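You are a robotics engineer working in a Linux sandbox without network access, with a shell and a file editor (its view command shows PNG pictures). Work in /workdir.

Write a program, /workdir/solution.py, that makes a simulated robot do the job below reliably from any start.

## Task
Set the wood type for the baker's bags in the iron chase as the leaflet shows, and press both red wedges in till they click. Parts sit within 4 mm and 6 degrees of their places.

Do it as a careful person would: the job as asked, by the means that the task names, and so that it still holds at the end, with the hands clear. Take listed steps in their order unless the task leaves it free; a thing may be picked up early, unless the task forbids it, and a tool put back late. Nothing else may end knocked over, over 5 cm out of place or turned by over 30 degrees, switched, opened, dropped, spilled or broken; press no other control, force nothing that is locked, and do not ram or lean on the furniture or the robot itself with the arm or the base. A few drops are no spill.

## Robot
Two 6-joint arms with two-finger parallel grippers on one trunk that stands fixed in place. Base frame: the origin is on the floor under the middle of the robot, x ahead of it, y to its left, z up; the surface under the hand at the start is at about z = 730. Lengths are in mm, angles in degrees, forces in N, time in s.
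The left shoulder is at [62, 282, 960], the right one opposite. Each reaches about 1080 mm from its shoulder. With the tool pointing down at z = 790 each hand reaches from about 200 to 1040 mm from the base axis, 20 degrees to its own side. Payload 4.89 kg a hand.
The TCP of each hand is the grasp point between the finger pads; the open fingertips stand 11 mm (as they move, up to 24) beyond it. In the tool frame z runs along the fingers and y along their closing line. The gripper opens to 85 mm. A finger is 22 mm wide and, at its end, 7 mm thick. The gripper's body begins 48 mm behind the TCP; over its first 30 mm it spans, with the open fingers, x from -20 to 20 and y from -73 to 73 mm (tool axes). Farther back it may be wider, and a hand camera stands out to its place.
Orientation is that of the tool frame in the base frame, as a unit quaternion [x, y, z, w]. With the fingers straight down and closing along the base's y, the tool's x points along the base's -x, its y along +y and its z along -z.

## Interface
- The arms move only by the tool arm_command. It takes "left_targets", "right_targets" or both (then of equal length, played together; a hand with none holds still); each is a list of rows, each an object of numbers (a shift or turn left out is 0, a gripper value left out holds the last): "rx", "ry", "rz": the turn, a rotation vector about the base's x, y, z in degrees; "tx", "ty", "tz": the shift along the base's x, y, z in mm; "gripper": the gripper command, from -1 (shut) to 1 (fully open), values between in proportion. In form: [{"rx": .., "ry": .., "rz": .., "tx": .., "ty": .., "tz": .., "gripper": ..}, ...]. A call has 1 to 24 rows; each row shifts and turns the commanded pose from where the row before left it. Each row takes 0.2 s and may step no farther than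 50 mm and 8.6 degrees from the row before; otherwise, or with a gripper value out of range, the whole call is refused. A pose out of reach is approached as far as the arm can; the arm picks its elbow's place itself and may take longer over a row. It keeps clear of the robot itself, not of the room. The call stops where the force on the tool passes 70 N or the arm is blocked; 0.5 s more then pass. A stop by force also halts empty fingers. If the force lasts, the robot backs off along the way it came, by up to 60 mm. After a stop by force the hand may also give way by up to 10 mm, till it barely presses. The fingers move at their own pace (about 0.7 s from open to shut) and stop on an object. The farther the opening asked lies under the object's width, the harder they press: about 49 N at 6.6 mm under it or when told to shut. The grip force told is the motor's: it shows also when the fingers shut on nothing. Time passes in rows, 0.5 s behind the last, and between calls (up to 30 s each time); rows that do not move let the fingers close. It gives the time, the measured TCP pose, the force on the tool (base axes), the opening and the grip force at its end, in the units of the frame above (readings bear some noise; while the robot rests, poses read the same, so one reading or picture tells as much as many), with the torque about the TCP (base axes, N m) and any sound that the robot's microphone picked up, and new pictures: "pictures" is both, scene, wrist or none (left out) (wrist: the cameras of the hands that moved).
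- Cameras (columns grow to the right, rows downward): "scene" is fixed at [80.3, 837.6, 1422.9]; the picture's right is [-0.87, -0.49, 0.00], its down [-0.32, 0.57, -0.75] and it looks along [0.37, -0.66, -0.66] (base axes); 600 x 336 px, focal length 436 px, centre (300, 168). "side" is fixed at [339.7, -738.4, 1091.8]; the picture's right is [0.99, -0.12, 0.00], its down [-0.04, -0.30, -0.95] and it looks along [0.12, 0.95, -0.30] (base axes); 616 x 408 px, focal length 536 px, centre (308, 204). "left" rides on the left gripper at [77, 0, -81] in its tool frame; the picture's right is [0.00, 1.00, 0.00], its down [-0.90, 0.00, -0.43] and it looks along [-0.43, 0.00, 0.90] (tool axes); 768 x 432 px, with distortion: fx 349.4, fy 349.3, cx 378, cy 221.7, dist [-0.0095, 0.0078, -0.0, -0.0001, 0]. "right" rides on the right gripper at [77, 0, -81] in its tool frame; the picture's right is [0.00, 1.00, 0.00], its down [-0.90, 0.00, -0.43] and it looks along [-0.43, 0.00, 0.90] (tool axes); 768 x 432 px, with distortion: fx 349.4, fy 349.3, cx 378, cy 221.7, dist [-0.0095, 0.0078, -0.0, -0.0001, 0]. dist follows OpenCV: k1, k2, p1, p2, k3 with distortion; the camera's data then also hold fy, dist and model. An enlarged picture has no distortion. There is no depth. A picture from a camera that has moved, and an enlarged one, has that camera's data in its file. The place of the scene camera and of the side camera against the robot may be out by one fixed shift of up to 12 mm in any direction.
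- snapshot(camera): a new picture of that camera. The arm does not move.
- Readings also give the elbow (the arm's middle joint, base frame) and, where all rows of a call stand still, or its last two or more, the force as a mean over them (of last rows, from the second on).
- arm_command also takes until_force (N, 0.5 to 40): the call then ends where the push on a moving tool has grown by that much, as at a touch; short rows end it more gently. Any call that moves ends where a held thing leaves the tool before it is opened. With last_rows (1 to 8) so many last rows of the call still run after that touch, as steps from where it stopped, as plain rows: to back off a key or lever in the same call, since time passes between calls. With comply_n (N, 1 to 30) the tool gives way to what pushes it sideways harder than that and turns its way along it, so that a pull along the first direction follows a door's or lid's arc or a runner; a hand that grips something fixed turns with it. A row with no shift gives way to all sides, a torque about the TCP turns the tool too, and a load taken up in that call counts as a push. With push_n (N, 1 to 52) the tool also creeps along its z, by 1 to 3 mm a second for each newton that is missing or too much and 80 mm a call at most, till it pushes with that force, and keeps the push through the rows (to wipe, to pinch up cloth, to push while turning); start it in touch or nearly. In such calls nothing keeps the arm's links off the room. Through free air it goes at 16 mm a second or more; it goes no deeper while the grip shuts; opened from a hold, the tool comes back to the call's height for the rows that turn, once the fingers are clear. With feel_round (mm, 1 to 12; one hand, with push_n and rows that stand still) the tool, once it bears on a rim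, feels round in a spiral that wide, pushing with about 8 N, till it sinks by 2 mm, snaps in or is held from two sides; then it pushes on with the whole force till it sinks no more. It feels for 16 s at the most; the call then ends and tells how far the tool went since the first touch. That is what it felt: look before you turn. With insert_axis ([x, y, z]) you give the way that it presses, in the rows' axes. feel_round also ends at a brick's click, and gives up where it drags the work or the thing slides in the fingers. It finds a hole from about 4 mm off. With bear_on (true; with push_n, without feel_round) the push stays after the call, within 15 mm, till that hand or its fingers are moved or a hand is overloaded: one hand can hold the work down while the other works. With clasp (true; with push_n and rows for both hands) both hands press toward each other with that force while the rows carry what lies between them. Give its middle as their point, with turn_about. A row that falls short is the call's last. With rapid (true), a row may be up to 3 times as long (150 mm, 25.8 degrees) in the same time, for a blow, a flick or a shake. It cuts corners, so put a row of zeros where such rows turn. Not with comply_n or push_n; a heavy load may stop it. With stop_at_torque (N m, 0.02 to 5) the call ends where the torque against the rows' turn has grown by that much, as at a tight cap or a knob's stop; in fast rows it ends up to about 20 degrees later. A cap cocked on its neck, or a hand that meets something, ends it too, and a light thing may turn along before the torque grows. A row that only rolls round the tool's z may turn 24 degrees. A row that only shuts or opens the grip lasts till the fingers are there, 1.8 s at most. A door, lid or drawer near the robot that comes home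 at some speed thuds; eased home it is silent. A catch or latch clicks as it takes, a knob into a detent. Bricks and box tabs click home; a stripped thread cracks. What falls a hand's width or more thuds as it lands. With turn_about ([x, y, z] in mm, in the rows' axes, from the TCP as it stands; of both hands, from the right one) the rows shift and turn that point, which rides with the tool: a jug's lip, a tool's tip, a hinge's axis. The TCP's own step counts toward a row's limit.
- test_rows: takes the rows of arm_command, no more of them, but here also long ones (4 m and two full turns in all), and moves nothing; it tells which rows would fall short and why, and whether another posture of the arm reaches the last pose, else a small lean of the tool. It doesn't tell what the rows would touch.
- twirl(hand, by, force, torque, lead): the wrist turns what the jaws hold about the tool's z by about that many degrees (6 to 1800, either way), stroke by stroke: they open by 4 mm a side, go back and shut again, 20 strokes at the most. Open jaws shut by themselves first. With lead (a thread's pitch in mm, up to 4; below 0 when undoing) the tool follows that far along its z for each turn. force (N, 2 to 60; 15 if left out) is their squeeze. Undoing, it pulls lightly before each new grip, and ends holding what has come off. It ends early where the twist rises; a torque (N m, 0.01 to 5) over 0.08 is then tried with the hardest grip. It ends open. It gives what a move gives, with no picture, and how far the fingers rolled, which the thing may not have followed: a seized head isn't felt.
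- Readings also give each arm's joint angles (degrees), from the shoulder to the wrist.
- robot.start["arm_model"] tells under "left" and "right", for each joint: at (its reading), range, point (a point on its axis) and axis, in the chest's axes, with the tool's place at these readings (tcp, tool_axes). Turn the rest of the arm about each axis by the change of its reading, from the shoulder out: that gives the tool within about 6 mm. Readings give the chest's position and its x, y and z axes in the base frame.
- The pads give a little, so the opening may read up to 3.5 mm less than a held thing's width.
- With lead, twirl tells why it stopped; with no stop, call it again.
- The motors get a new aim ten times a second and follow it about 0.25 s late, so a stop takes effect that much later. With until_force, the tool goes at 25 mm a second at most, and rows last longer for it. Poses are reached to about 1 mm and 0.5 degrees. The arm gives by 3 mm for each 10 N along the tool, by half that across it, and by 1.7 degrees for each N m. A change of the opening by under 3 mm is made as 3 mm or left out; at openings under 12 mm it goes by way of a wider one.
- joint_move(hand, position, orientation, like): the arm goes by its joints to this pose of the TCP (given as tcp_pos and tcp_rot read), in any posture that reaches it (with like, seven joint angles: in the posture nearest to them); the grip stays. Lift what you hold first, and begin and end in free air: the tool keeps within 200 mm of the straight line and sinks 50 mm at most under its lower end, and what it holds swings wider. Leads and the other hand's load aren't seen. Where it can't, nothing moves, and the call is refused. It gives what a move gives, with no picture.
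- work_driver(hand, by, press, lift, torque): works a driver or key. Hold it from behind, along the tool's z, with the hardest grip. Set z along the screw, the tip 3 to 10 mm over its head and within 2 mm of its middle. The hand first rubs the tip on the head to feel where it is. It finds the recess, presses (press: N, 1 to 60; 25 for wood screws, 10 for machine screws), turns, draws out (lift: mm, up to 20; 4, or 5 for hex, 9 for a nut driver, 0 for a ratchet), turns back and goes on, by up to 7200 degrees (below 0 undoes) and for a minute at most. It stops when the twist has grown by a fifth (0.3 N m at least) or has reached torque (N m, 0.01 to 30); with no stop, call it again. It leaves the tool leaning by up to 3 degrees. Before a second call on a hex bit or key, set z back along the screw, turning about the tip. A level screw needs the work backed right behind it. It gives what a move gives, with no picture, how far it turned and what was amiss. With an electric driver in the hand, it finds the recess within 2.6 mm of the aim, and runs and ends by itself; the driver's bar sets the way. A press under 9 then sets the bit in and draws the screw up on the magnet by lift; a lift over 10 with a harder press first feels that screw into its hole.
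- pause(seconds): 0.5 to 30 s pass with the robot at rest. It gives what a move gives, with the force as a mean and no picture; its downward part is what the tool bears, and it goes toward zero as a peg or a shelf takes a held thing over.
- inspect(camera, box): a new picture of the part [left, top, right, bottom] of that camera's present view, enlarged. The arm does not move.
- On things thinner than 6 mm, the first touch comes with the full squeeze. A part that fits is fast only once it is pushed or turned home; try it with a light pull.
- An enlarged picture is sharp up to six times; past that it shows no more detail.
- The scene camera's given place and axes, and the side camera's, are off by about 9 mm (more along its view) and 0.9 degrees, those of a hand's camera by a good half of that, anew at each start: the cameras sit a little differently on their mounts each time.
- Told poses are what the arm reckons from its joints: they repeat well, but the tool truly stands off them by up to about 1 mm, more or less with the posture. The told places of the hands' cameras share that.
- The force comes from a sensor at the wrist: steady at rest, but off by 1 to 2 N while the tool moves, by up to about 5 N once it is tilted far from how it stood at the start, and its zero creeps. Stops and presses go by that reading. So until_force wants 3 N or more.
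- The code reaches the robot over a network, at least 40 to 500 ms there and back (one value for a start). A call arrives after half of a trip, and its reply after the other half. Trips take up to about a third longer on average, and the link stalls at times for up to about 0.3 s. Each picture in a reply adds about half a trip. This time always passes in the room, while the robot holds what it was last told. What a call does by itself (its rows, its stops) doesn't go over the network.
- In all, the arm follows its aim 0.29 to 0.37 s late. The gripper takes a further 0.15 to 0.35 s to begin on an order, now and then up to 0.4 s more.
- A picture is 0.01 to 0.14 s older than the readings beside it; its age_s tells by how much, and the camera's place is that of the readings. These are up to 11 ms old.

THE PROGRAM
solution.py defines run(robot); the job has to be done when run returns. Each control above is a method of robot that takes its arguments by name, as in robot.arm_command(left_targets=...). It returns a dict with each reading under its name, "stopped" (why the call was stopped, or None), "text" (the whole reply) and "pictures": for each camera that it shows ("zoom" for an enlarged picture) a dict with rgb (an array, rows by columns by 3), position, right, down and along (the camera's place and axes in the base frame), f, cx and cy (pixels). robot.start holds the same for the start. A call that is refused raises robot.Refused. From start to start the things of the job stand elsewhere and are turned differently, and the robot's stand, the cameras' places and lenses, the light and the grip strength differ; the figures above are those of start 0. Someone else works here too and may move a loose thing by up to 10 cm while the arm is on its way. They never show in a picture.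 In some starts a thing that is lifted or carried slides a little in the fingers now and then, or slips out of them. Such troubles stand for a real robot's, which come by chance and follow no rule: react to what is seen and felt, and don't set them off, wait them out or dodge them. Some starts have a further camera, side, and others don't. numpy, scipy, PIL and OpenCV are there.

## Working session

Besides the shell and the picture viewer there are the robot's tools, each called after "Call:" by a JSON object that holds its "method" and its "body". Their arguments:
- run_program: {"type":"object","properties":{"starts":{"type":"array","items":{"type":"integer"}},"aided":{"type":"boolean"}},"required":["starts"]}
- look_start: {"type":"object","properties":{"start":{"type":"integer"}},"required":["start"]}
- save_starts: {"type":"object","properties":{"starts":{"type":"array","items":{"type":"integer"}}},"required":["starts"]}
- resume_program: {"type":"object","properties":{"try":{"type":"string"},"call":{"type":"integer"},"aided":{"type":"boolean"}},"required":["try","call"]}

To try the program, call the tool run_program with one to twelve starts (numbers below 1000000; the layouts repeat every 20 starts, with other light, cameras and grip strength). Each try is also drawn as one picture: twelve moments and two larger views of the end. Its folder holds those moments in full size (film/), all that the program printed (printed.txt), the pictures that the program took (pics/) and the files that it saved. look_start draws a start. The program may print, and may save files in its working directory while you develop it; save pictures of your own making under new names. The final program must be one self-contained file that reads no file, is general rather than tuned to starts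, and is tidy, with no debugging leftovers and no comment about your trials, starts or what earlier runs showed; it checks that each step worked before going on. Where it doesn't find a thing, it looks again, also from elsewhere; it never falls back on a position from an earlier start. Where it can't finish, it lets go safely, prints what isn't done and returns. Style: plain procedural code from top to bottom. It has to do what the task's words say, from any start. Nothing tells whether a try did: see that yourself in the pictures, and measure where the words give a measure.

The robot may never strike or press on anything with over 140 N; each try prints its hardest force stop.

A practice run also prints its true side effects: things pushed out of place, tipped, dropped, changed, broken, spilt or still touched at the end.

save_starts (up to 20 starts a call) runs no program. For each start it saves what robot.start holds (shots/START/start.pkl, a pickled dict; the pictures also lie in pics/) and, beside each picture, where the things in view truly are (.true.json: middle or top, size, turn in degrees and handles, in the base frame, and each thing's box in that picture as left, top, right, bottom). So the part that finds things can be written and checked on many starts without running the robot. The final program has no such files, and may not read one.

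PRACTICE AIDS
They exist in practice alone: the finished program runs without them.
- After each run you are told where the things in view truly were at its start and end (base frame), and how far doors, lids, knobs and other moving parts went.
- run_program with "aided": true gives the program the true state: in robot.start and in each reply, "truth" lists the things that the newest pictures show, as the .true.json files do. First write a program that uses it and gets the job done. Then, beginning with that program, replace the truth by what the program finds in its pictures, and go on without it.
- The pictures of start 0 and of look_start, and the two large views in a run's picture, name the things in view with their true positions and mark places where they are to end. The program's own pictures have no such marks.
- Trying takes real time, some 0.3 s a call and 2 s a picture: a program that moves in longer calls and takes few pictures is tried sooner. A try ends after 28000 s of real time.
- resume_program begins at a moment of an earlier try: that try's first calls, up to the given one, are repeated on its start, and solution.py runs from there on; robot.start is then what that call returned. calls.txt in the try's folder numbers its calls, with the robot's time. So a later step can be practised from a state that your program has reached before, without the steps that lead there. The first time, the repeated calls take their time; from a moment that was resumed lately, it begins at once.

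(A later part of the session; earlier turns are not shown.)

```bash
cd /workdir && ls && ls dev dev/src runs && wc -l dev/src/*.py && cat solution.py && cat dev/lib.py dev/rec.py dev/runner.py
```

```text
dev
out
pics
runs
shots
solution.py
start0
dev:
__pycache__
ba0.npy
ba0.py
calb.py
calw.py
glyph.py
grid.py
lib.py
log_chase0.pkl
log_letters0.pkl
mont.py
mot.py
rec.py
rect.py
runner.py
show.sh
src
t1.py
t2.py
t3.py
t4.py
vis.py

dev/src:
05_dev.py
10_model.py
20_see.py
30_find.py
40_move.py
50_survey.py
60_handle.py
70_set.py
90_run.py

runs:
002_start0
003_start0
004_start0
005_start0
006_start0
007_start0
008_start0
008_start11
009_start0
010_start0
011_start0
012_start1
012_start11
012_start2
012_start3
    9 dev/src/05_dev.py
  185 dev/src/10_model.py
  210 dev/src/20_see.py
  129 dev/src/30_find.py
  186 dev/src/40_move.py
  177 dev/src/50_survey.py
  260 dev/src/60_handle.py
  258 dev/src/70_set.py
   61 dev/src/90_run.py
 1475 total
import sys; sys.path.insert(0,'/workdir/dev')
from runner import go
from lib import *
def run(robot): go(robot,run_job)
import glob,os,sys,pickle,json
_here=os.path.dirname(os.path.abspath(__file__))
for _f in sorted(glob.glob(_here+'/src/*.py')):
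    exec(compile(open(_f).read(),_f,'exec'))
np.set_printoptions(precision=2,suppress=True,linewidth=200)
def tool_of(s,h):
    T=pose(s[h+'_tcp_pos']);T[:3,:3]=Rotation.from_quat(s[h+'_tcp_rot']).as_matrix();return T
def draw(view,items,others=(),im=None):
    if im is None: im=np.clip(view['rgb'],0,255).astype('u1').copy()
    for kind,T in items:
        e=visible_edges(view,MODELS[kind],T,others)
        if len(e['points'])==0: continue
        seen,found=match_edges(view,e,T,.8)
        err=abs(edge_errors(view,view['pose'],T,e,seen))
        for q,f,r in zip(project(view,apply(T,e['points'])),found,err):
            cv2.circle(im,tuple((q*16).astype(int)),16,(0,255,255) if f and r<max(.55,.9/e['scale']) else (255,0,255),-1,cv2.LINE_AA,4)
    return im
def sheet(ims,cols,name='out/a.png',sc=1):
    H=max(i.shape[0] for i in ims);W=max(i.shape[1] for i in ims);rows=(len(ims)+cols-1)//cols
    M=np.zeros((rows*H,cols*W,3),np.uint8)
    for k,i in enumerate(ims):
        r,c=divmod(k,cols);M[r*H:r*H+i.shape[0],c*W:c*W+i.shape[1]]=i
    if sc!=1:M=cv2.resize(M,None,fx=sc,fy=sc,interpolation=cv2.INTER_AREA if sc<1 else cv2.INTER_CUBIC)
    cv2.imwrite(name,M[...,::-1])
def truth(i):
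    T={}
    for c in ['scene','side','left','right']:
        for t in json.load(open(f'/workdir/shots/{i}/pics/000_{c}.true.json'))['things']: T[(t['name'],tuple(t['centre']))]=t
    out=[]
    for t in T.values():
        n=t['name'];k=n.split()[1].upper() if n.startswith('letter') else n.split()[-1]
        out.append((k,np.array(t['centre']),t['yaw']))
    return out
class Stop(Exception): pass
def load(run):
    d=glob.glob(f'/workdir/runs/{run}*')[0];L=pickle.load(open(d+'/rec.pkl','rb'))
    fs={h:sorted(glob.glob(d+f'/pics/*_{h}.png'),key=lambda f:int(os.path.basename(f).split('_')[0])) for h in('left','right','scene','side','zoom')}
    for e in L:
        for h,p in (e[2].get('pictures') or {}).items():
            if fs[h]: p['file']=fs[h].pop(0)
    return L
def pixels(r):
    for p in (r.get('pictures') or {}).values():
        if 'file' in p and 'rgb' not in p: p['rgb']=cv2.imread(p['file'])[...,::-1].copy()
    return r
class Fake:
    def __init__(s,L,until=None): s.L=L;s.i=0;s.start=pixels(L[0][2]);s.until=until or len(L)-1;s.Refused=Stop
    def __getattr__(s,name):
        def call(**kw):
            if s.i>=s.until: raise Stop
            s.i+=1;return pixels(s.L[s.i][2])
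        return call
def job_at(L,call,robot=None,before=True):
    """the job as it was before that call (with that call's reply as the reading)"""
    j=dict(L[call if before else call+1][3]);j['robot']=robot or Fake(L);j['reading']=pixels(L[call][2]);return j
def view_at(L,call):
    j=job_at(L,call);h=[k for k in j['reading']['pictures']][0]
    return j,last_view(j,h)
def zoomed(view,kind,T,others=(),half=40,k=5,gain=1.4):
    c=project(view,apply(T,MODELS[kind]['middle']));o=np.int32(c)-half
    im=cv2.warpAffine(np.uint8(np.clip(view['rgb']*gain,0,255)),np.float32([[k,0,-o[0]*k+(k-1)/2],[0,k,-o[1]*k+(k-1)/2]]),(2*half*k,2*half*k),flags=cv2.INTER_CUBIC)
    e=visible_edges(view,MODELS[kind],T,others)
    if len(e['points']):
        seen,found=match_edges(view,e,T,.8);err=abs(edge_errors(view,view['pose'],T,e,seen))
        for q,f,r in zip(project(view,apply(T,e['points'])),found,err):
            cv2.circle(im,tuple((((q-o)*k+(k-1)/2)*16).astype(int)),18,(0,255,255) if f and r<max(.55,.9/e['scale']) else (255,0,255) if f else (255,255,0),-1,cv2.LINE_AA,4)
    return im
def resumed(robot,run,call):
    j=dict(load(run)[call+1][3]);j['robot']=robot;j['reading']=robot.start
    robot.start=dict(robot.start,arm_model=load(run)[0][2]['arm_model']);return j
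import pickle,time,copy,sys
class Rec:
    """records replies (without pixels) and the job's state before each call"""
    def __init__(s,robot):
        s.robot=robot;s.start=robot.start;s.Refused=robot.Refused;s.log=[('start',{},s.strip(robot.start),None)]
    def strip(s,r):
        r=dict(r)
        if r.get('pictures'): r['pictures']={k:{a:b for a,b in p.items() if a!='rgb'} for k,p in r['pictures'].items()}
        return r
    def state(s):
        f=sys._getframe(2)
        while f and 'job' not in f.f_locals: f=f.f_back
        if not f: return None
        j=f.f_locals['job']
        return {k:(v if k in('top','tall') else copy.deepcopy(v)) for k,v in j.items() if k not in('robot','reading')}
    def __getattr__(s,name):
        f=getattr(s.robot,name)
        def call(**kw):
            st=s.state();r=f(**kw);s.log.append((name,kw,s.strip(r),st));return r
        return call
    def save(s): pickle.dump(s.log,open('rec.pkl','wb'))
import sys,traceback,time
sys.path.insert(0,'/workdir/dev')
import lib
from rec import Rec
def go(robot,f):
    r=Rec(robot);r.lines=[];lib.REC=r;t=time.time()
    try: f(r)
    except Exception:
        e=traceback.format_exc();r.lines.append(e);print(e[-600:])
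    finally:
        r.lines.append('real %.0f cpu %.0f'%(time.time()-t,time.process_time()))
        r.save();open('trace.txt','w').write('\n'.join(r.lines)+'\n')
```

```bash
cd /workdir && cat dev/src/05_dev.py dev/src/10_model.py dev/src/20_see.py
```

```text
def trace(*a):
    import numpy as _n
    with _n.printoptions(precision=2,suppress=True,linewidth=250):
        s=' '.join(('%.2f'%x if isinstance(x,(float,_n.floating)) else str(x)) for x in a)
    r=globals().get('REC')
    if r is not None:
        s='[%d] '%(len(r.log)-1)+s
        r.lines.append(s)
    else: print(s)
"""Sets FRESH BREAD in the iron chase as the leaflet shows, and locks it with the two wedges.

Lengths are in mm and angles in degrees; poses are 4 x 4 matrices.  The chase's frame has x along
the lines of type, y away from the notches and z = 0 on its floor.  A part's frame has its origin
under the middle of the part and the chase's axes when it is set.
"""
import itertools

import cv2
import numpy as np
from numpy.linalg import inv, norm
from scipy.ndimage import gaussian_filter1d
from scipy.optimize import least_squares
from scipy.spatial import ConvexHull
from scipy.spatial.transform import Rotation

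# ---------------------------------------------------------------- the things

WIDTHS = dict(F=25, R=28, E=25.5, S=27.5, H=30.5, B=26.5, A=28.5, D=28, N=30, P=26)
BLOCK_DEPTH, BLOCK_BODY, BLOCK_HEIGHT = 42, 20, 23
LINE_LENGTH, STRIP_SIDE = 136.5, 15
WEDGE_LENGTH, WEDGE_THICK, WEDGE_HEIGHT = 30, 13.5, 21.6
PLATE, WALL = 12, 13
OUTER_X, OUTER_Y = 82.1, 75.7
INNER_X, HEAD_Y, FOOT_Y = 69.6, 63.0, -54.3
NOTCH_X, NOTCH_HALF, NOTCH_Y = 35, 15.7, -66.2

# Usual colours of the top and of the side of each material.
COLOURS = dict(table=[(125, 150, 112), (125, 150, 112)], wood=[(205, 165, 105), (125, 100, 55)],
               ink=[(72, 70, 68), (48, 40, 28)], strip=[(150, 90, 68), (85, 52, 34)],
               wedge=[(170, 55, 48), (88, 30, 24)], iron=[(75, 76, 78), (34, 34, 34)],
               plate=[(190, 190, 188), (150, 155, 148)], finger=[(40, 42, 40), (40, 42, 40)])
MATERIALS = list(COLOURS)


def name(kind):
    return f'letter {kind}' if kind in WIDTHS else kind


def pose(position=(0, 0, 0), axes='z', angles=0):
    T = np.eye(4)
    T[:3, :3] = Rotation.from_euler(axes, angles, degrees=True).as_matrix()
    T[:3, 3] = position
    return T


def offset(x):
    """The pose for a shift x[:3] and a rotation vector x[3:]."""
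    T = pose(x[:3])
    T[:3, :3] = Rotation.from_rotvec(x[3:], degrees=True).as_matrix()
    return T


def difference(T):
    return np.r_[T[:3, 3], Rotation.from_matrix(T[:3, :3]).as_rotvec(degrees=True)]


def apply(T, points):
    return np.asarray(points, float) @ T[:3, :3].T + T[:3, 3]


def heading(direction):
    return np.degrees(np.arctan2(direction[1], direction[0]))


def wrap(angle, period=360):
    return (angle + period / 2) % period - period / 2


def unit(vectors):
    return vectors / np.maximum(norm(vectors, axis=-1, keepdims=True), 1e-9)


def box(xs, ys, zs):
    return np.array(list(itertools.product(xs, ys, zs)), float)


def make_model(solids, spacing=2.0, only_at_z=None):
    """A model from convex solids (material, corners): their planes, and points along their edges."""
    planes, points, tangents = [], [], []
    for _, corners in solids:
        hull = ConvexHull(corners)
        faces = np.unique(hull.equations.round(5) + 0.0, axis=0)
        planes.append(faces)
        on = abs(corners @ faces[:, :3].T + faces[:, 3]) < 5e-3
        for i, j in itertools.combinations(hull.vertices, 2):
            a, b = corners[i], corners[j]
            length = norm(b - a)
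            if (on[i] & on[j]).sum() < 2 or length < 3.5 or not (only_at_z is None or a[2] == b[2] == only_at_z):
                continue
            count = max(1, int(length / spacing))
            points += [a + (b - a) * (k + 1) / (count + 1) for k in range(count)]
            tangents += [(b - a) / length] * count
    most = max(map(len, planes))
    corners = np.vstack([corners for _, corners in solids])
    low, high = corners.min(0), corners.max(0)
    return dict(planes=np.array([np.vstack([p] + [p[:1]] * (most - len(p))) for p in planes]),
                materials=np.array([MATERIALS.index(material) for material, _ in solids]),
                solids=[corners for _, corners in solids], points=np.array(points), tangents=np.array(tangents),
                middle=(low + high) / 2, size=high - low, corners=box(*zip(low, high)), slack=0.6)


def glyph(letter):
    """The mirrored letter as convex outlines, one for each stroke."""
    a, h, c, pen = WIDTHS[letter] / 2 - 4.85, 15.4, 4.5, 2.6
    stem, post = [(a, h), (a, -h)], [(-a, h), (-a, -h)]

    def bowl(top, bottom, x):
        return [(a, top), (x + c, top), (x, top - c), (x, bottom + c), (x + c, bottom), (a, bottom)]

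    lines = dict(
        F=[stem, [(a, h), (-a, h)], [(a, 0), (-4.6, 0)]],
        E=[stem, [(a, h), (-a, h)], [(a, 0), (-4.6, 0)], [(a, -h), (-a, -h)]],
        R=[stem, bowl(h, -1, -a), [(-0.3, -1), (-a, -h)]],
        P=[stem, bowl(h, -2, -a)],
        B=[stem, bowl(h, 0.5, -7.6), bowl(0.5, -h, -a)],
        D=[stem, bowl(h, -h, -a)],
        H=[stem, post, [(a, 0), (-a, 0)]],
        N=[stem, post, [(a, h), (-a, -h)]],
        A=[[(a, -h), (a, h - c), (a - c, h), (c - a, h), (-a, h - c), (-a, -h)], [(a, -3.05), (-a, -3.05)]],
        S=[[(-a, h), (a - c, h), (a, h - c), (a, c), (a - c, 0), (c - a, 0), (-a, -c), (-a, c - h), (c - a, -h),
            (a, -h)]])[letter]
    square = pen * np.array([(1, 1), (1, -1), (-1, 1), (-1, -1)])
    octagon = np.vstack([square * (1, np.sqrt(2) - 1), square * (np.sqrt(2) - 1, 1)])
    strokes = []
    for line in lines:
        for i, (p, q) in enumerate(zip(line, line[1:])):
            straight = p[0] == q[0] or p[1] == q[1]
            first = square if straight and i == 0 else octagon
            last = square if straight and i == len(line) - 2 else octagon
            outline = np.vstack([first + p, last + q])
            strokes.append(outline[ConvexHull(outline).vertices])
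    return strokes


def block_model(letter):
    x, y = WIDTHS[letter] / 2, BLOCK_DEPTH / 2
    relief = [np.array([(*p, z) for p in stroke for z in (BLOCK_BODY, BLOCK_HEIGHT)]) for stroke in glyph(letter)]
    body = np.vstack([box((-x, x), (-y, y), (1, BLOCK_BODY)), box((1 - x, x - 1), (1 - y, y - 1), [0])])
    return make_model([('wood', body)] + [('ink', stroke) for stroke in relief])


def chase_model():
    z = (0, WALL)
    walls = [box((-OUTER_X, OUTER_X), (HEAD_Y, OUTER_Y), z), box((-OUTER_X, OUTER_X), (-OUTER_Y, NOTCH_Y), z),
             box((NOTCH_HALF - NOTCH_X, NOTCH_X - NOTCH_HALF), (-OUTER_Y, FOOT_Y), z)]
    for side in (-1, 1):
        walls += [box((side * INNER_X, side * OUTER_X), (-OUTER_Y, OUTER_Y), z),
                  box((side * (NOTCH_X + NOTCH_HALF), side * OUTER_X), (-OUTER_Y, FOOT_Y), z)]
    plate = box((-89.3, 89.3), (-83, 83), (-PLATE, 0))
    return make_model([('plate', plate)] + [('iron', wall) for wall in walls], 3.0, WALL)


def strip_model():
    """The strip's edges are bevelled, so they show less sharply; this outline runs through the bevels."""
    x, y = LINE_LENGTH / 2, STRIP_SIDE / 2
    top, foot = box((0.45 - x, x - 0.45), (0.4 - y, y - 0.4), [STRIP_SIDE - 0.2]), box((-x, x), (-y, y), [0.5])
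    return dict(make_model([('strip', np.vstack([top, foot]))], 1.5), slack=1.0)


def wedge_model():
    x, y = WEDGE_LENGTH / 2, WEDGE_THICK / 2
    body, nose = box((-x, x), (-y, y), (8, WEDGE_HEIGHT)), box((1 - x, x - 1), (-4.1, 4.1), [0])
    return make_model([('wedge', np.vstack([body, nose]))], 1.0)


def fingertip(opening):
    """How far the fingertips stand beyond the TCP."""
    return float(np.interp(opening, [0, 15, 22, 30, 42, 50, 60, 85], [23.8, 24.1, 24, 23.5, 22.1, 21, 18.8, 10.8]))


def fingers_model(opening):
    """Generous outlines of both fingers in the tool's frame, for what they hide."""
    tip, y = fingertip(opening), opening / 2
    solids = []
    for side in (-1, 1):
        solids.append(np.vstack([box((-12, 12), (side * (y - 0.5), side * (y + 9)), [tip + 1]),
                                 box((-16, 16), (side * (y - 0.5), side * (y + 24)), [tip - 40])]))
        solids.append(box((-21, 21), (side * min(y, max(y / 2, 7)), side * (y + 45)), (tip - 90, tip - 36)))
    return make_model([('finger', corners) for corners in solids], 50)


MODELS = {letter: block_model(letter) for letter in WIDTHS}
MODELS.update(strip=strip_model(), wedge=wedge_model(), chase=chase_model())


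# ---------------------------------------------------------------- pictures

def shades(rgb):
    """Log brightness, redness and yellowness, which tell the materials apart in any light."""
    r, g, b = np.moveaxis(np.log(np.asarray(rgb, np.float32) + 12), -1, 0)
    return np.stack([(r + g + b) / 9, r - g, g - b], -1)


SHADES = shades([COLOURS[material] for material in MATERIALS])


def white_balance(picture):
    """Channel gains that give the table its usual colour."""
    rgb = picture['rgb'][::4, ::4].reshape(-1, 3).astype(np.float32)
    green = rgb[:, 1] - (rgb[:, 0] + rgb[:, 2]) / 2
    gains = np.divide(COLOURS['table'][0], np.median(rgb[green >= np.percentile(green, 60)], axis=0) + 1)
    return gains / gains[1]


def make_view(picture, mount, gains, tool, opening):
    """A picture with its camera's pose (`mount` leads from the TCP, in the camera's told axes, to the lens)."""
    told = tool.copy()
    told[:3, :3] = Rotation.from_matrix(np.column_stack([picture[k] for k in ('right', 'down', 'along')])).as_matrix()
    rgb = (picture['rgb'] * gains).astype(np.float32)
    return dict(rgb=rgb, shades=shades(cv2.GaussianBlur(rgb, (0, 0), 0.7)), told=told, pose=told @ mount,
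                focal=np.array([picture['f'], picture.get('fy', picture['f'])]),
                centre=np.array([picture['cx'], picture['cy']]) - 0.5,
                dist=np.array(picture.get('dist', np.zeros(5)), float),
                tool=tool, fingers=(fingers_model(opening), tool))


def to_pixels(view, points):
    """Pixels of points given in the camera's frame."""
    x, y = np.moveaxis(points[..., :2] / np.maximum(points[..., 2:], 1e-3), -1, 0)
    k1, k2, p1, p2, k3 = view['dist']
    r = np.minimum(x * x + y * y, 4)
    gain = 1 + r * (k1 + r * (k2 + r * k3))
    bent = np.stack([x * gain + 2 * p1 * x * y + p2 * (r + 2 * x * x),
                     y * gain + 2 * p2 * x * y + p1 * (r + 2 * y * y)], -1)
    return bent * view['focal'] + view['centre']


def project(view, points):
    return to_pixels(view, apply(inv(view['pose']), points))


def inside(view, uv, margin=3):
    height, width = view['rgb'].shape[:2]
    return ((uv >= margin) & (uv <= (width - 1 - margin, height - 1 - margin))).all(-1)


def sample(image, uv):
    return cv2.remap(image, uv.astype(np.float32), None, cv2.INTER_LINEAR, borderMode=cv2.BORDER_REPLICATE)


def cast(bodies, eye, rays):
    """For each ray: how far it gets, which body it meets (-1 for none), its material and the face's normal."""
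    depth, body = np.full(len(rays), np.inf), np.full(len(rays), -1)
    material, facing = np.zeros(len(rays), int), np.tile([0.0, 0, 1], (len(rays), 1))
    for index, (model, T) in enumerate(bodies):
        towards = apply(T, model['middle']) - eye
        near = np.flatnonzero(towards @ towards - (rays @ towards) ** 2 <= model['size'] @ model['size'] / 4)
        normals = model['planes'][..., :3]
        slope = np.tensordot(rays[near] @ T[:3, :3], normals, (1, 2)) + 1e-12
        t = -(normals @ apply(inv(T), eye) + model['planes'][..., 3]) / slope
        entering = np.where(slope < 0, t, -np.inf)
        first = entering.max(2)
        first[(first > np.where(slope > 0, t, np.inf).min(2)) | (first < 0)] = np.inf
        solid, hits = first.argmin(1), np.flatnonzero(first.min(1) < depth[near])
        solid, met = solid[hits], near[hits]
        depth[met], body[met], material[met] = first[hits, solid], index, model['materials'][solid]
        facing[met] = normals[solid, entering[hits, solid].argmax(1)] @ T[:3, :3].T
    return depth, body, material, facing


def visible_edges(view, model, T, others=()):
    """The model's edge points that should show, their normals in the picture and the contrast across them.

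    An edge is unsure, and may show with any contrast, at a crease, between warm colours or on the shiny plate.
    """
    eye = view['pose'][:3, 3]
    points = apply(T, model['points'])
    keep = inside(view, project(view, points), 5)
    points, tangents = points[keep], model['tangents'][keep] @ T[:3, :3].T
    distance = norm(points - eye, axis=1)
    across = unit(np.cross(tangents, points - eye))
    rays = unit(np.concatenate([points + across * step - eye for step in (-1.0, -0.1, 0.1, 1.0)]))
    depth, body, material, facing = (np.array(np.split(met, 4))
                                     for met in cast([(model, T), view['fingers'], *others], eye, rays))
    expected = SHADES[material, np.int32(facing[..., 2] < 0.75)]
    contrast = expected[3] - expected[0]
    crease = (body == 0).all(0) & (material == material[0]).all(0)
    unsure = crease | (expected[..., 1] > 0.1).all(0) | ((material == MATERIALS.index('plate')) & (body > 1)).any(0)
    distinct = np.where(crease, norm(facing[2] - facing[1], axis=1) > 0.2, norm(contrast, axis=1) > 0.12)
    good = (((body[1:3] == 0) & (abs(depth[1:3] - distance) < 0.8)).any(0) & (depth[1:3] > distance - 0.8).all(0)
            & (body != 1).all(0) & distinct & (material[0] == material[1]) & (material[2] == material[3])
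            & (~crease | (norm(expected[2] - expected[1] - contrast, axis=1) < 0.05)))
    points, tangents, across = points[good], tangents[good], across[good]
    uv = project(view, points)
    normals = unit(project(view, points + 0.1 * tangents) - uv)[:, ::-1] * (1, -1)
    reach = ((project(view, points + 0.1 * across) - uv) * normals).sum(1) * 10
    return dict(points=model['points'][keep][good], normals=normals * np.sign(reach)[:, None], unsure=unsure[good],
                contrast=contrast[good], scale=float(np.median(abs(reach))) if good.any() else 1.0)


def edge_scores(view, edges, poses, width):
    """For each pose, how much of the expected contrast the picture has within `width` of the edges."""
    chosen = np.flatnonzero(edges['contrast'].any(1))
    if len(chosen) < 8:
        return np.zeros(len(poses))
    points, normals, contrast = (edges[key][chosen[::1 + len(chosen) // 200]] for key in ('points', 'normals', 'contrast'))
    relative = inv(view['pose']) @ np.asarray(poses)
    uv = to_pixels(view, points @ relative[:, :3, :3].transpose(0, 2, 1) + relative[:, None, :3, 3])
    step = normals * max(1.5, width * edges['scale'])
    change = sample(view['shades'], uv + step) - sample(view['shades'], uv - step)
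    return np.clip((change * contrast).sum(2) / (contrast ** 2).sum(1), -0.3, 0.8).mean(1) / 0.8


def match_edges(view, edges, T, reach):
    """Where each edge point is seen, within `reach` of where the pose puts it, and whether it is."""
    uv = project(view, apply(T, edges['points']))
    half = int(2 * max(1.5, reach * edges['scale'])) + 8
    steps = np.arange(-half, half + 1) / 2
    middles, along = uv[:, None] + edges['normals'][:, None] * steps[:, None], edges['normals'][:, None, ::-1] * (1, -1)
    colours = sum(sample(view['rgb'], middles + along * aside) for aside in (-1, 0, 1)) / 3
    strength = norm(gaussian_filter1d(colours, 1.8, axis=1, order=1), axis=2)
    smooth = shades(gaussian_filter1d(colours, 1.5, axis=1))
    contrast = edges['contrast'][:, None]
    share = ((smooth[:, 12:] - smooth[:, :-12]) * contrast).sum(2) / ((contrast ** 2).sum(2) + 1e-9)
    sharpness = norm(smooth[:, 8:-4] - smooth[:, 4:-8], axis=2) / 0.16
    share = np.where(edges['unsure'][:, None], np.maximum(share, np.minimum(sharpness, 0.5)), share)
    before, here, after, steps = strength[:, 5:-7], strength[:, 6:-6], strength[:, 7:-5], steps[6:-6]
    merit = np.clip(share, 0, 1) * np.sqrt(here) * ((here >= before) & (here > after) & (share > 0.22))
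    rows, best = np.arange(len(uv)), (merit / (1 + (steps / steps[-1]) ** 2)).argmax(1)
    before, here, after = before[rows, best], here[rows, best], after[rows, best]
    shift = steps[best] + (after - before) / np.maximum(4 * (2 * here - before - after), 1e-6)
    found = merit[rows, best] > 0
    return uv + edges['normals'] * np.where(found, shift, 0)[:, None], found


def edge_errors(view, camera, T, edges, seen):
    uv = to_pixels(view, apply(inv(camera) @ T, edges['points']))
    return ((uv - seen) * edges['normals']).sum(1) / edges['scale']


def sighting(view, edges, T, reach):
    """The view, those of the edge points that it shows, and where."""
    seen, found = match_edges(view, edges, T, reach)
    return view, {key: value if key == 'scale' else value[found] for key, value in edges.items()}, seen[found]


def fit(views, model, move, spreads, others=(), reaches=(3, 1.6)):
    """Fits the pose move(x) to the edges in the pictures; x is expected within `spreads` of zero.

    Gives the pose and the share of the edge points that are seen where it puts them.
    """
    x, spreads, quality = np.zeros(len(spreads)), np.array(spreads, float), 0
    for reach in (*reaches, 1.4 * model['slack']):
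        expected = [(view, visible_edges(view, model, move(x), others)) for view in views]
        matches = [sighting(view, edges, move(x), reach) for view, edges in expected if len(edges['points']) >= 8]
        if sum(len(seen) for _, _, seen in matches) < 12:
            return move(x), 0.0

        def errors(y):
            return np.concatenate([edge_errors(view, view['pose'], move(y), *rest) for view, *rest in matches])

        slopes = np.column_stack([errors(x + 0.01 * e) - errors(x) for e in np.eye(len(x))]) / 0.01
        for soft in (reach / 2, reach / 3, reach / 4, reach / 4):
            left = errors(x)
            weighted = slopes.T / (1 + (left / soft) ** 2)
            x = x - np.linalg.solve(weighted @ slopes + np.diag(spreads ** -2), weighted @ left + x / spreads ** 2)
        slack = np.concatenate([np.full(len(seen), max(model['slack'], 1.1 / e['scale'])) for _, e, seen in matches])
        counts = np.concatenate([1 - 0.6 * edges['unsure'] for _, edges, _ in matches])
        quality = counts @ np.exp(-(errors(x) / slack) ** 4) / sum((1 - 0.6 * e['unsure']).sum() for _, e in expected)
    return move(x), float(quality)


def about_middle(model, T, axes):
    """move(x) for shifts along, and turns about, the given axes through the model's middle."""
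    pivot = axes.copy()
    pivot[:3, 3] = apply(T, model['middle'])
    rest = inv(pivot) @ T
    return lambda x: pivot @ offset(x) @ rest


def search(views, model, T, axes, grid, others=(), width=1.5):
    """The best pose of a grid of shifts and turns round T (six lists of values), and its score."""
    pivot = axes.copy()
    pivot[:3, 3] = apply(T, model['middle'])
    x = np.array(list(itertools.product(*grid)), float)
    steps = np.tile(np.eye(4), (len(x), 1, 1))
    steps[:, :3, :3], steps[:, :3, 3] = Rotation.from_rotvec(x[:, 3:], degrees=True).as_matrix(), x[:, :3]
    poses = pivot @ steps @ inv(pivot) @ T
    scores = np.mean([edge_scores(view, visible_edges(view, model, T, others), poses, width) for view in views], axis=0)
    return poses[scores.argmax()], scores.max()


def span(half, step):
    return np.arange(-half, half + step / 2, step)


def fit_lying(views, kind, T, others=(), shift=0, turn=0):
    """Fits a thing that lies level, first searching `shift` and `turn` round the pose given."""
    model = MODELS[kind]
    if shift:
        grid = [span(shift, 2), span(shift, 2), [0], [0], [0], span(turn, min(6, 200 / model['size'].max()))]
        T, _ = search(views, model, T, np.eye(4), grid, others)
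    return fit(views, model, about_middle(model, T, np.eye(4)), [10, 10, 0.12, 0.03, 0.03, 10], others)
```

```bash
cd /workdir && cat dev/src/30_find.py dev/src/40_move.py
```

```text
# ---------------------------------------------------------------- finding things

def letter_template(letter):
    """The block's face at one pixel a millimetre, rows along its y: wood is 1 and ink 0."""
    width, fine = int(WIDTHS[letter]), 8
    face = np.ones((BLOCK_DEPTH * fine, width * fine), np.float32)
    for stroke in glyph(letter):
        cv2.fillConvexPoly(face, np.int32((stroke + (width / 2, BLOCK_DEPTH / 2)) * fine), 0)
    return cv2.GaussianBlur(cv2.resize(face, (width, BLOCK_DEPTH), interpolation=cv2.INTER_AREA), (0, 0), 0.7)


TEMPLATES = {letter: letter_template(letter) for letter in WIDTHS}


def plan(view, T, xs, ys):
    """The shades on the xy plane of a frame (rows along y), and where the picture shows that plane."""
    x, y = np.meshgrid(xs, ys)
    points = apply(inv(view['pose']) @ T, np.stack([x, y, 0 * x], -1))
    uv = to_pixels(view, points)
    open_to_view = np.ones(view['rgb'].shape[:2], np.uint8)
    model, tool = view['fingers']
    for corners in model['solids']:
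        cv2.fillConvexPoly(open_to_view, cv2.convexHull(np.int32(project(view, apply(tool, corners)))), 0)
    return sample(view['shades'], uv), inside(view, uv) & (points[..., 2] > 30) & (sample(open_to_view, uv) > 0)


def is_table(shade):
    return (shade[..., 1] < -0.06) & (shade[..., 2] - shade[..., 1] > 0.2)


def disc(radius):
    return cv2.getStructuringElement(cv2.MORPH_ELLIPSE, (2 * radius + 1, 2 * radius + 1))


def read_letter(view, xy, floor, reach=14):
    """Readings (likeness, letter, pose) of a block that lies face up near xy, the likeliest first."""
    best = {}
    for yaw in range(0, 360, 9):
        T = pose((*xy, floor + BLOCK_HEIGHT - 1), 'z', yaw)
        xs, ys = span(reach + 15, 1), span(reach + 21, 1)
        shade, _ = plan(view, T, xs, ys)
        warmth = np.ascontiguousarray(shade.sum(-1))
        for letter, template in TEMPLATES.items():
            _, likeness, _, (i, j) = cv2.minMaxLoc(cv2.matchTemplate(warmth, template, cv2.TM_CCOEFF_NORMED))
            if likeness > best.get(letter, [0])[0]:
                middle = (xs[i] + (template.shape[1] - 1) / 2, ys[j] + (BLOCK_DEPTH - 1) / 2, 1 - BLOCK_HEIGHT)
                best[letter] = (likeness, letter, T @ pose(middle))
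    return sorted(best.values(), key=lambda reading: -reading[0])


def letter_likeness(view, letter, T):
    """How well the picture agrees with that letter's face at that pose, from -1 to 1."""
    template = TEMPLATES[letter]
    xs, ys = (span((n - 1) / 2, 1) for n in template.shape[::-1])
    shade, shown = plan(view, T @ pose((0, 0, BLOCK_HEIGHT - 1)), xs, ys)
    if shown.mean() < 0.7:
        return 0.0
    return float(np.nan_to_num(np.corrcoef(shade.sum(-1)[shown], template[shown])[0, 1]))


def blobs(view, table, reach=650):
    """Patches in the parts' colours that have table round them: (family, middle, yaw, whole)."""
    eye, level = view['pose'][:3, 3], table + 12
    half = min(reach, round(2 * (eye[2] - level)))
    xs = span(half, 1)
    shade, shown = plan(view, pose((*eye[:2], level)), xs, xs)
    red, yellow = shade[..., 1], shade[..., 2]
    warm = np.uint8(shown & (red > 0.07) & (red + yellow > 0.3))
    warm = cv2.morphologyEx(cv2.morphologyEx(warm, cv2.MORPH_CLOSE, disc(4)), cv2.MORPH_OPEN, disc(2))
    green = shown & is_table(shade)
    count, labels, stats, _ = cv2.connectedComponentsWithStats(warm)
    found = []
    for label in range(1, count):
        left, top, width, height, area = stats[label]
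        if not 250 < area < 7000:
            continue
        window = np.s_[max(top - 16, 0):top + height + 16, max(left - 16, 0):left + width + 16]
        patch = np.uint8(labels[window] == label)
        ring = (cv2.dilate(patch, disc(15)) > cv2.dilate(patch, disc(5))) & shown[window]
        rows, columns = np.nonzero(patch)
        middle, sides, angle = cv2.minAreaRect(np.column_stack([columns, rows]).astype(np.float32))
        r, y = (np.median(channel[window][patch > 0]) for channel in (red, yellow))
        family = 'strip' if max(sides) > 70 and r > y else 'wedge' if r - y > 0.35 else 'block' if y > r else None
        if family:
            found.append(dict(family=family, xy=eye[:2] + xs[0] + middle + (window[1].start, window[0].start),
                              yaw=angle + 90 * (sides[1] > sides[0]), length=max(sides),
                              whole=shown[window][cv2.dilate(patch, disc(3)) > 0].all(),
                              on_table=ring.any() and green[window][ring].mean() > 0.45))
    return found


def chase_guesses(view, table):
    """Middles and yaws of the patches that may be the chase: pale, of its size, and framed in dark."""
    eye, level = view['pose'][:3, 3], table + PLATE + WALL
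    xs = span(min(700, round(2 * (eye[2] - level))), 2)
    shade, shown = plan(view, pose((*eye[:2], level)), xs, xs)
    green = shown & is_table(shade)
    if not green.any():
        return []
    nearby = [cv2.blur(np.float32(image), (151, 151)) for image in (shade[..., 0] * green, green)]
    pale = np.uint8(shown & ~green & (shade[..., 0] > nearby[0] / (nearby[1] + 1e-3) - 0.07))
    count, labels, stats, _ = cv2.connectedComponentsWithStats(cv2.morphologyEx(pale, cv2.MORPH_OPEN, disc(4)))
    guesses = []
    for label in range(1, count):
        points = np.argwhere(labels == label)[:, ::-1].astype(np.float32) if 2000 < stats[label, 4] < 5500 else None
        if points is not None:
            middle, sides, angle = cv2.minAreaRect(points)
            if 50 < min(sides) and max(sides) < 82:
                guesses.append((eye[:2] + xs[0] + 2 * np.array(middle), angle))
    return guesses


def find_chase(views, table):
    """The chase's pose in the picture that shows it best, or None."""
    best, best_quality = None, 0.55
    for view in views:
        for xy, angle in chase_guesses(view, table):
            for quarter in range(4):
                start = pose((*xy, table + PLATE), 'z', angle + 90 * quarter) @ pose((0, 3, 0))
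                start, _ = search([view], MODELS['chase'], start, np.eye(4),
                                  [span(15, 3), span(15, 3), [0], [0], [0], span(4, 2)], width=2.5)
                T, quality = fit([view], MODELS['chase'], about_middle(MODELS['chase'], start, np.eye(4)),
                                 [10, 10, 5, 0.3, 0.3, 5])
                quality *= min(1, len(visible_edges(view, MODELS['chase'], T)['points']) / 250)
                if quality > best_quality:
                    best, best_quality = pose((*T[:2, 3], table + PLATE), 'z', heading(T[:, 0])), quality
    return best


# ---------------------------------------------------------------- the arms

HANDS = ('left', 'right')
SIDE = dict(left=1, right=-1)
DOWN = pose(axes='y', angles=180)
TRAVEL = 96  # height of the TCP over the table between places
HAND_OUTLINE = np.vstack([box((-20, 20), (-65, 65), (-48, -78)), box((70, 100), (-22, 22), (-72, -100)),
                          box((-42, 42), (-42, 42), (-115, -170))])


class GiveUp(Exception):
    """The job can't be finished."""


class Mishap(Exception):
    """A step went wrong; the part has to be looked for and taken anew."""


def expect(condition, trouble):
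    if not condition:
        raise Mishap(trouble)


def tool_pose(job, hand):
    T = pose(job['reading'][hand + '_tcp_pos'])
    T[:3, :3] = Rotation.from_quat(job['reading'][hand + '_tcp_rot']).as_matrix()
    return T


def opening(job, hand):
    return job['reading'][hand + '_opening']


def pointing(position, yaw, pitch=0):
    """The tool's pose; a positive pitch raises the camera's side."""
    return pose(position, 'ZY', (yaw, pitch)) @ DOWN


def raised(T, height):
    return pose((0, 0, height)) @ T


def at_height(T, z):
    return raised(T, z - T[2, 3])


def shoulder(job, hand):
    return np.add(job['reading']['chest position'], job['robot'].start['arm_model'][hand]['point'][0])


def arm_heading(job, hand, T):
    """The heading of the arm's plane when the tool is at T."""
    out = (apply(T, (0, 0, -242)) - shoulder(job, hand))[:2]
    return heading(out) + SIDE[hand] * np.degrees(np.arcsin(133 / max(norm(out), 134)))


def tool_angles(job, hand, T):
    """Yaw, pitch and roll of the tool, the yaw as the wrist gets there without passing its stop."""
    yaw, pitch, roll = Rotation.from_matrix((T @ DOWN)[:3, :3]).as_euler('ZYX', degrees=True)
    middle = arm_heading(job, hand, T)
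    return np.array([middle + wrap(yaw - middle), pitch, roll])


def wrist_joints(job, hand, T):
    """The middles of the two wrist joints behind the tool."""
    plane = pose(axes='z', angles=arm_heading(job, hand, T))
    second = apply(T, (0, 0, -242))
    return second - 100 * unit(np.cross(T[:3, 2], plane[:3, 1])) - 133 * -SIDE[hand] * plane[:3, 1], second


def reaches(job, hand, T):
    first, second = wrist_joints(job, hand, T)
    return (280 < norm(first - shoulder(job, hand)) < 803 and norm((second - shoulder(job, hand))[:2]) > 220
            and abs(tool_angles(job, hand, T)[0] - arm_heading(job, hand, T)) < 166)


def command(job, hand, rows, **options):
    """Plays rows and tells whether all of them ran; notices clicks, and a part that leaves the fingers."""
    rows = [{key: float(value) for key, value in row.items()} for row in rows]
    job['reading'] = reading = job['robot'].arm_command(**{hand + '_targets': rows}, **options)
    job['clicked'] |= any(sound in str(reading.get('heard')) for sound in ('snap', 'click'))
    if reading.get('heard'): trace('HEARD', reading['heard'])
    held = job['held']
    if held and (opening(job, held['hand']) < held['width'] - 4 or 'left the tool' in str(reading['stopped'])):
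        hand, job['held'] = held['hand'], None
        job['aim'][hand] = tool_pose(job, hand)
        job['stray'] = apply(job['aim'][hand] @ inv(held['grip']), MODELS[held['kind']]['middle'])[:2]
        trace('LOST', held['kind'], job['aim'][hand][:3, 3], 'in chase', apply(inv(job['chase']), job['aim'][hand][:3, 3]), 'after', reading['t'] - held['t'], opening(job, hand), reading['stopped'])
        set_opening(job, hand, held['width'] + 6)
        raise Mishap(f"the {name(held['kind'])} slipped out of the fingers")
    return not reading['stopped']


def move(job, hand, target, step=45, grip=None, rest=0, picture=False, force=None):
    """Moves the tool in a straight line; tells whether it arrived without a stop.

    `grip` is an opening in mm, `rest` a number of still rows at the end, `force` ends the move at a touch.
    """
    start = job['aim'][hand]
    ends = np.array([np.r_[T[:3, 3], tool_angles(job, hand, T)] for T in (start, target)])
    change = ends[1] - ends[0]
    count = int(max(1, np.ceil(norm(change[:3]) / step), np.ceil(abs(change[3:]).sum() / min(8.3, step))))
    path = [pose(p[:3], 'ZYX', p[3:]) @ DOWN for p in np.linspace(ends[0], ends[1], count + 1)]
    rows = [dict(zip(('tx', 'ty', 'tz', 'rx', 'ry', 'rz'), np.r_[b[:3, 3] - a[:3, 3], difference(b @ inv(a))[3:]]))
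            for a, b in zip(path, path[1:])] + [dict(tx=0)] * rest
    if grip is not None:
        rows[0]['gripper'] = min(grip / 42.5 - 1, 1)
    for first in range(0, len(rows), 24):
        options = dict(until_force=force) if force else {}
        if picture and first + 24 >= len(rows):
            options['pictures'] = 'wrist'
        if not command(job, hand, rows[first:first + 24], **options):
            job['aim'][hand] = tool_pose(job, hand)
            return False
    lag = difference(inv(target) @ tool_pose(job, hand))
    near = norm(lag[:3]) < 3 and norm(lag[3:]) < 2.5
    job['aim'][hand] = target @ offset(lag * (0.25 if near else 1))
    return near


def shift(job, hand, by, **options):
    return move(job, hand, pose(by) @ job['aim'][hand], **options)


def feel(job, hand, by, force=4, step=1.0):
    """Moves slowly until the tool touches something; tells whether it did."""
    return not shift(job, hand, by, step=step, force=force)


def set_opening(job, hand, width):
    command(job, hand, [dict(gripper=min(width / 42.5 - 1, 1))])


def rise(job, hand, height=TRAVEL, **options):
    if job['aim'][hand][2, 3] < job['table'] + height - 3:
        return move(job, hand, at_height(job['aim'][hand], job['table'] + height), step=22, **options)
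    return True


def park(job, hand):
    target = pointing(shoulder(job, hand) + (330, 50 * SIDE[hand], 0), 0)
    target[2, 3] = job['table'] + 260
    if norm(job['aim'][hand][:3, 3] - target[:3, 3]) > 10:
        rise(job, hand, 150)
        move(job, hand, target)


def travel(job, hand, target, **options):
    """Clears the other hand away, lifts this one over the things and takes it to the target.

    A hand that leans far is righted first, and leans again only when it is there.
    """
    park(job, HANDS[hand == 'left'])
    if not rise(job, hand):
        return False
    for T in (job['aim'][hand], target):
        yaw, pitch, _ = tool_angles(job, hand, T)
        if abs(pitch) > 25 and not move(job, hand, pointing(T[:3, 3], yaw)):
            return False
    return move(job, hand, target, **options)


def last_view(job, hand):
    """The hand camera's picture of the last move, or a new one."""
    if hand not in (job['reading'].get('pictures') or {}):
        command(job, hand, [dict(tx=0)] * 2, pictures='wrist')
    picture = job['reading']['pictures'][hand]
    return make_view(picture, job['mount'][hand], job['gains'][hand], tool_pose(job, hand), opening(job, hand))


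def look_from(job, hand, target, **options):
    travel(job, hand, target, rest=2, picture=True, **options)
    return last_view(job, hand)


def viewpoint(job, hand, point, yaw, distance, pitches=(10, 0, 22, -12)):
    """A pose within reach from which the camera sees the point, as near the middle of its picture as can be."""
    home = unit((shoulder(job, hand) - point) * (1, 1, 0))
    for retreat, pitch in itertools.product(range(0, 200, 20), pitches):
        T = pointing((0, 0, 0), yaw, pitch)
        T[:3, 3] = point + home * retreat - apply(T, np.array([77, 0, -81]) + distance * np.array([-0.43, 0, 0.9]))
        if reaches(job, hand, T):
            return T
    return None
```

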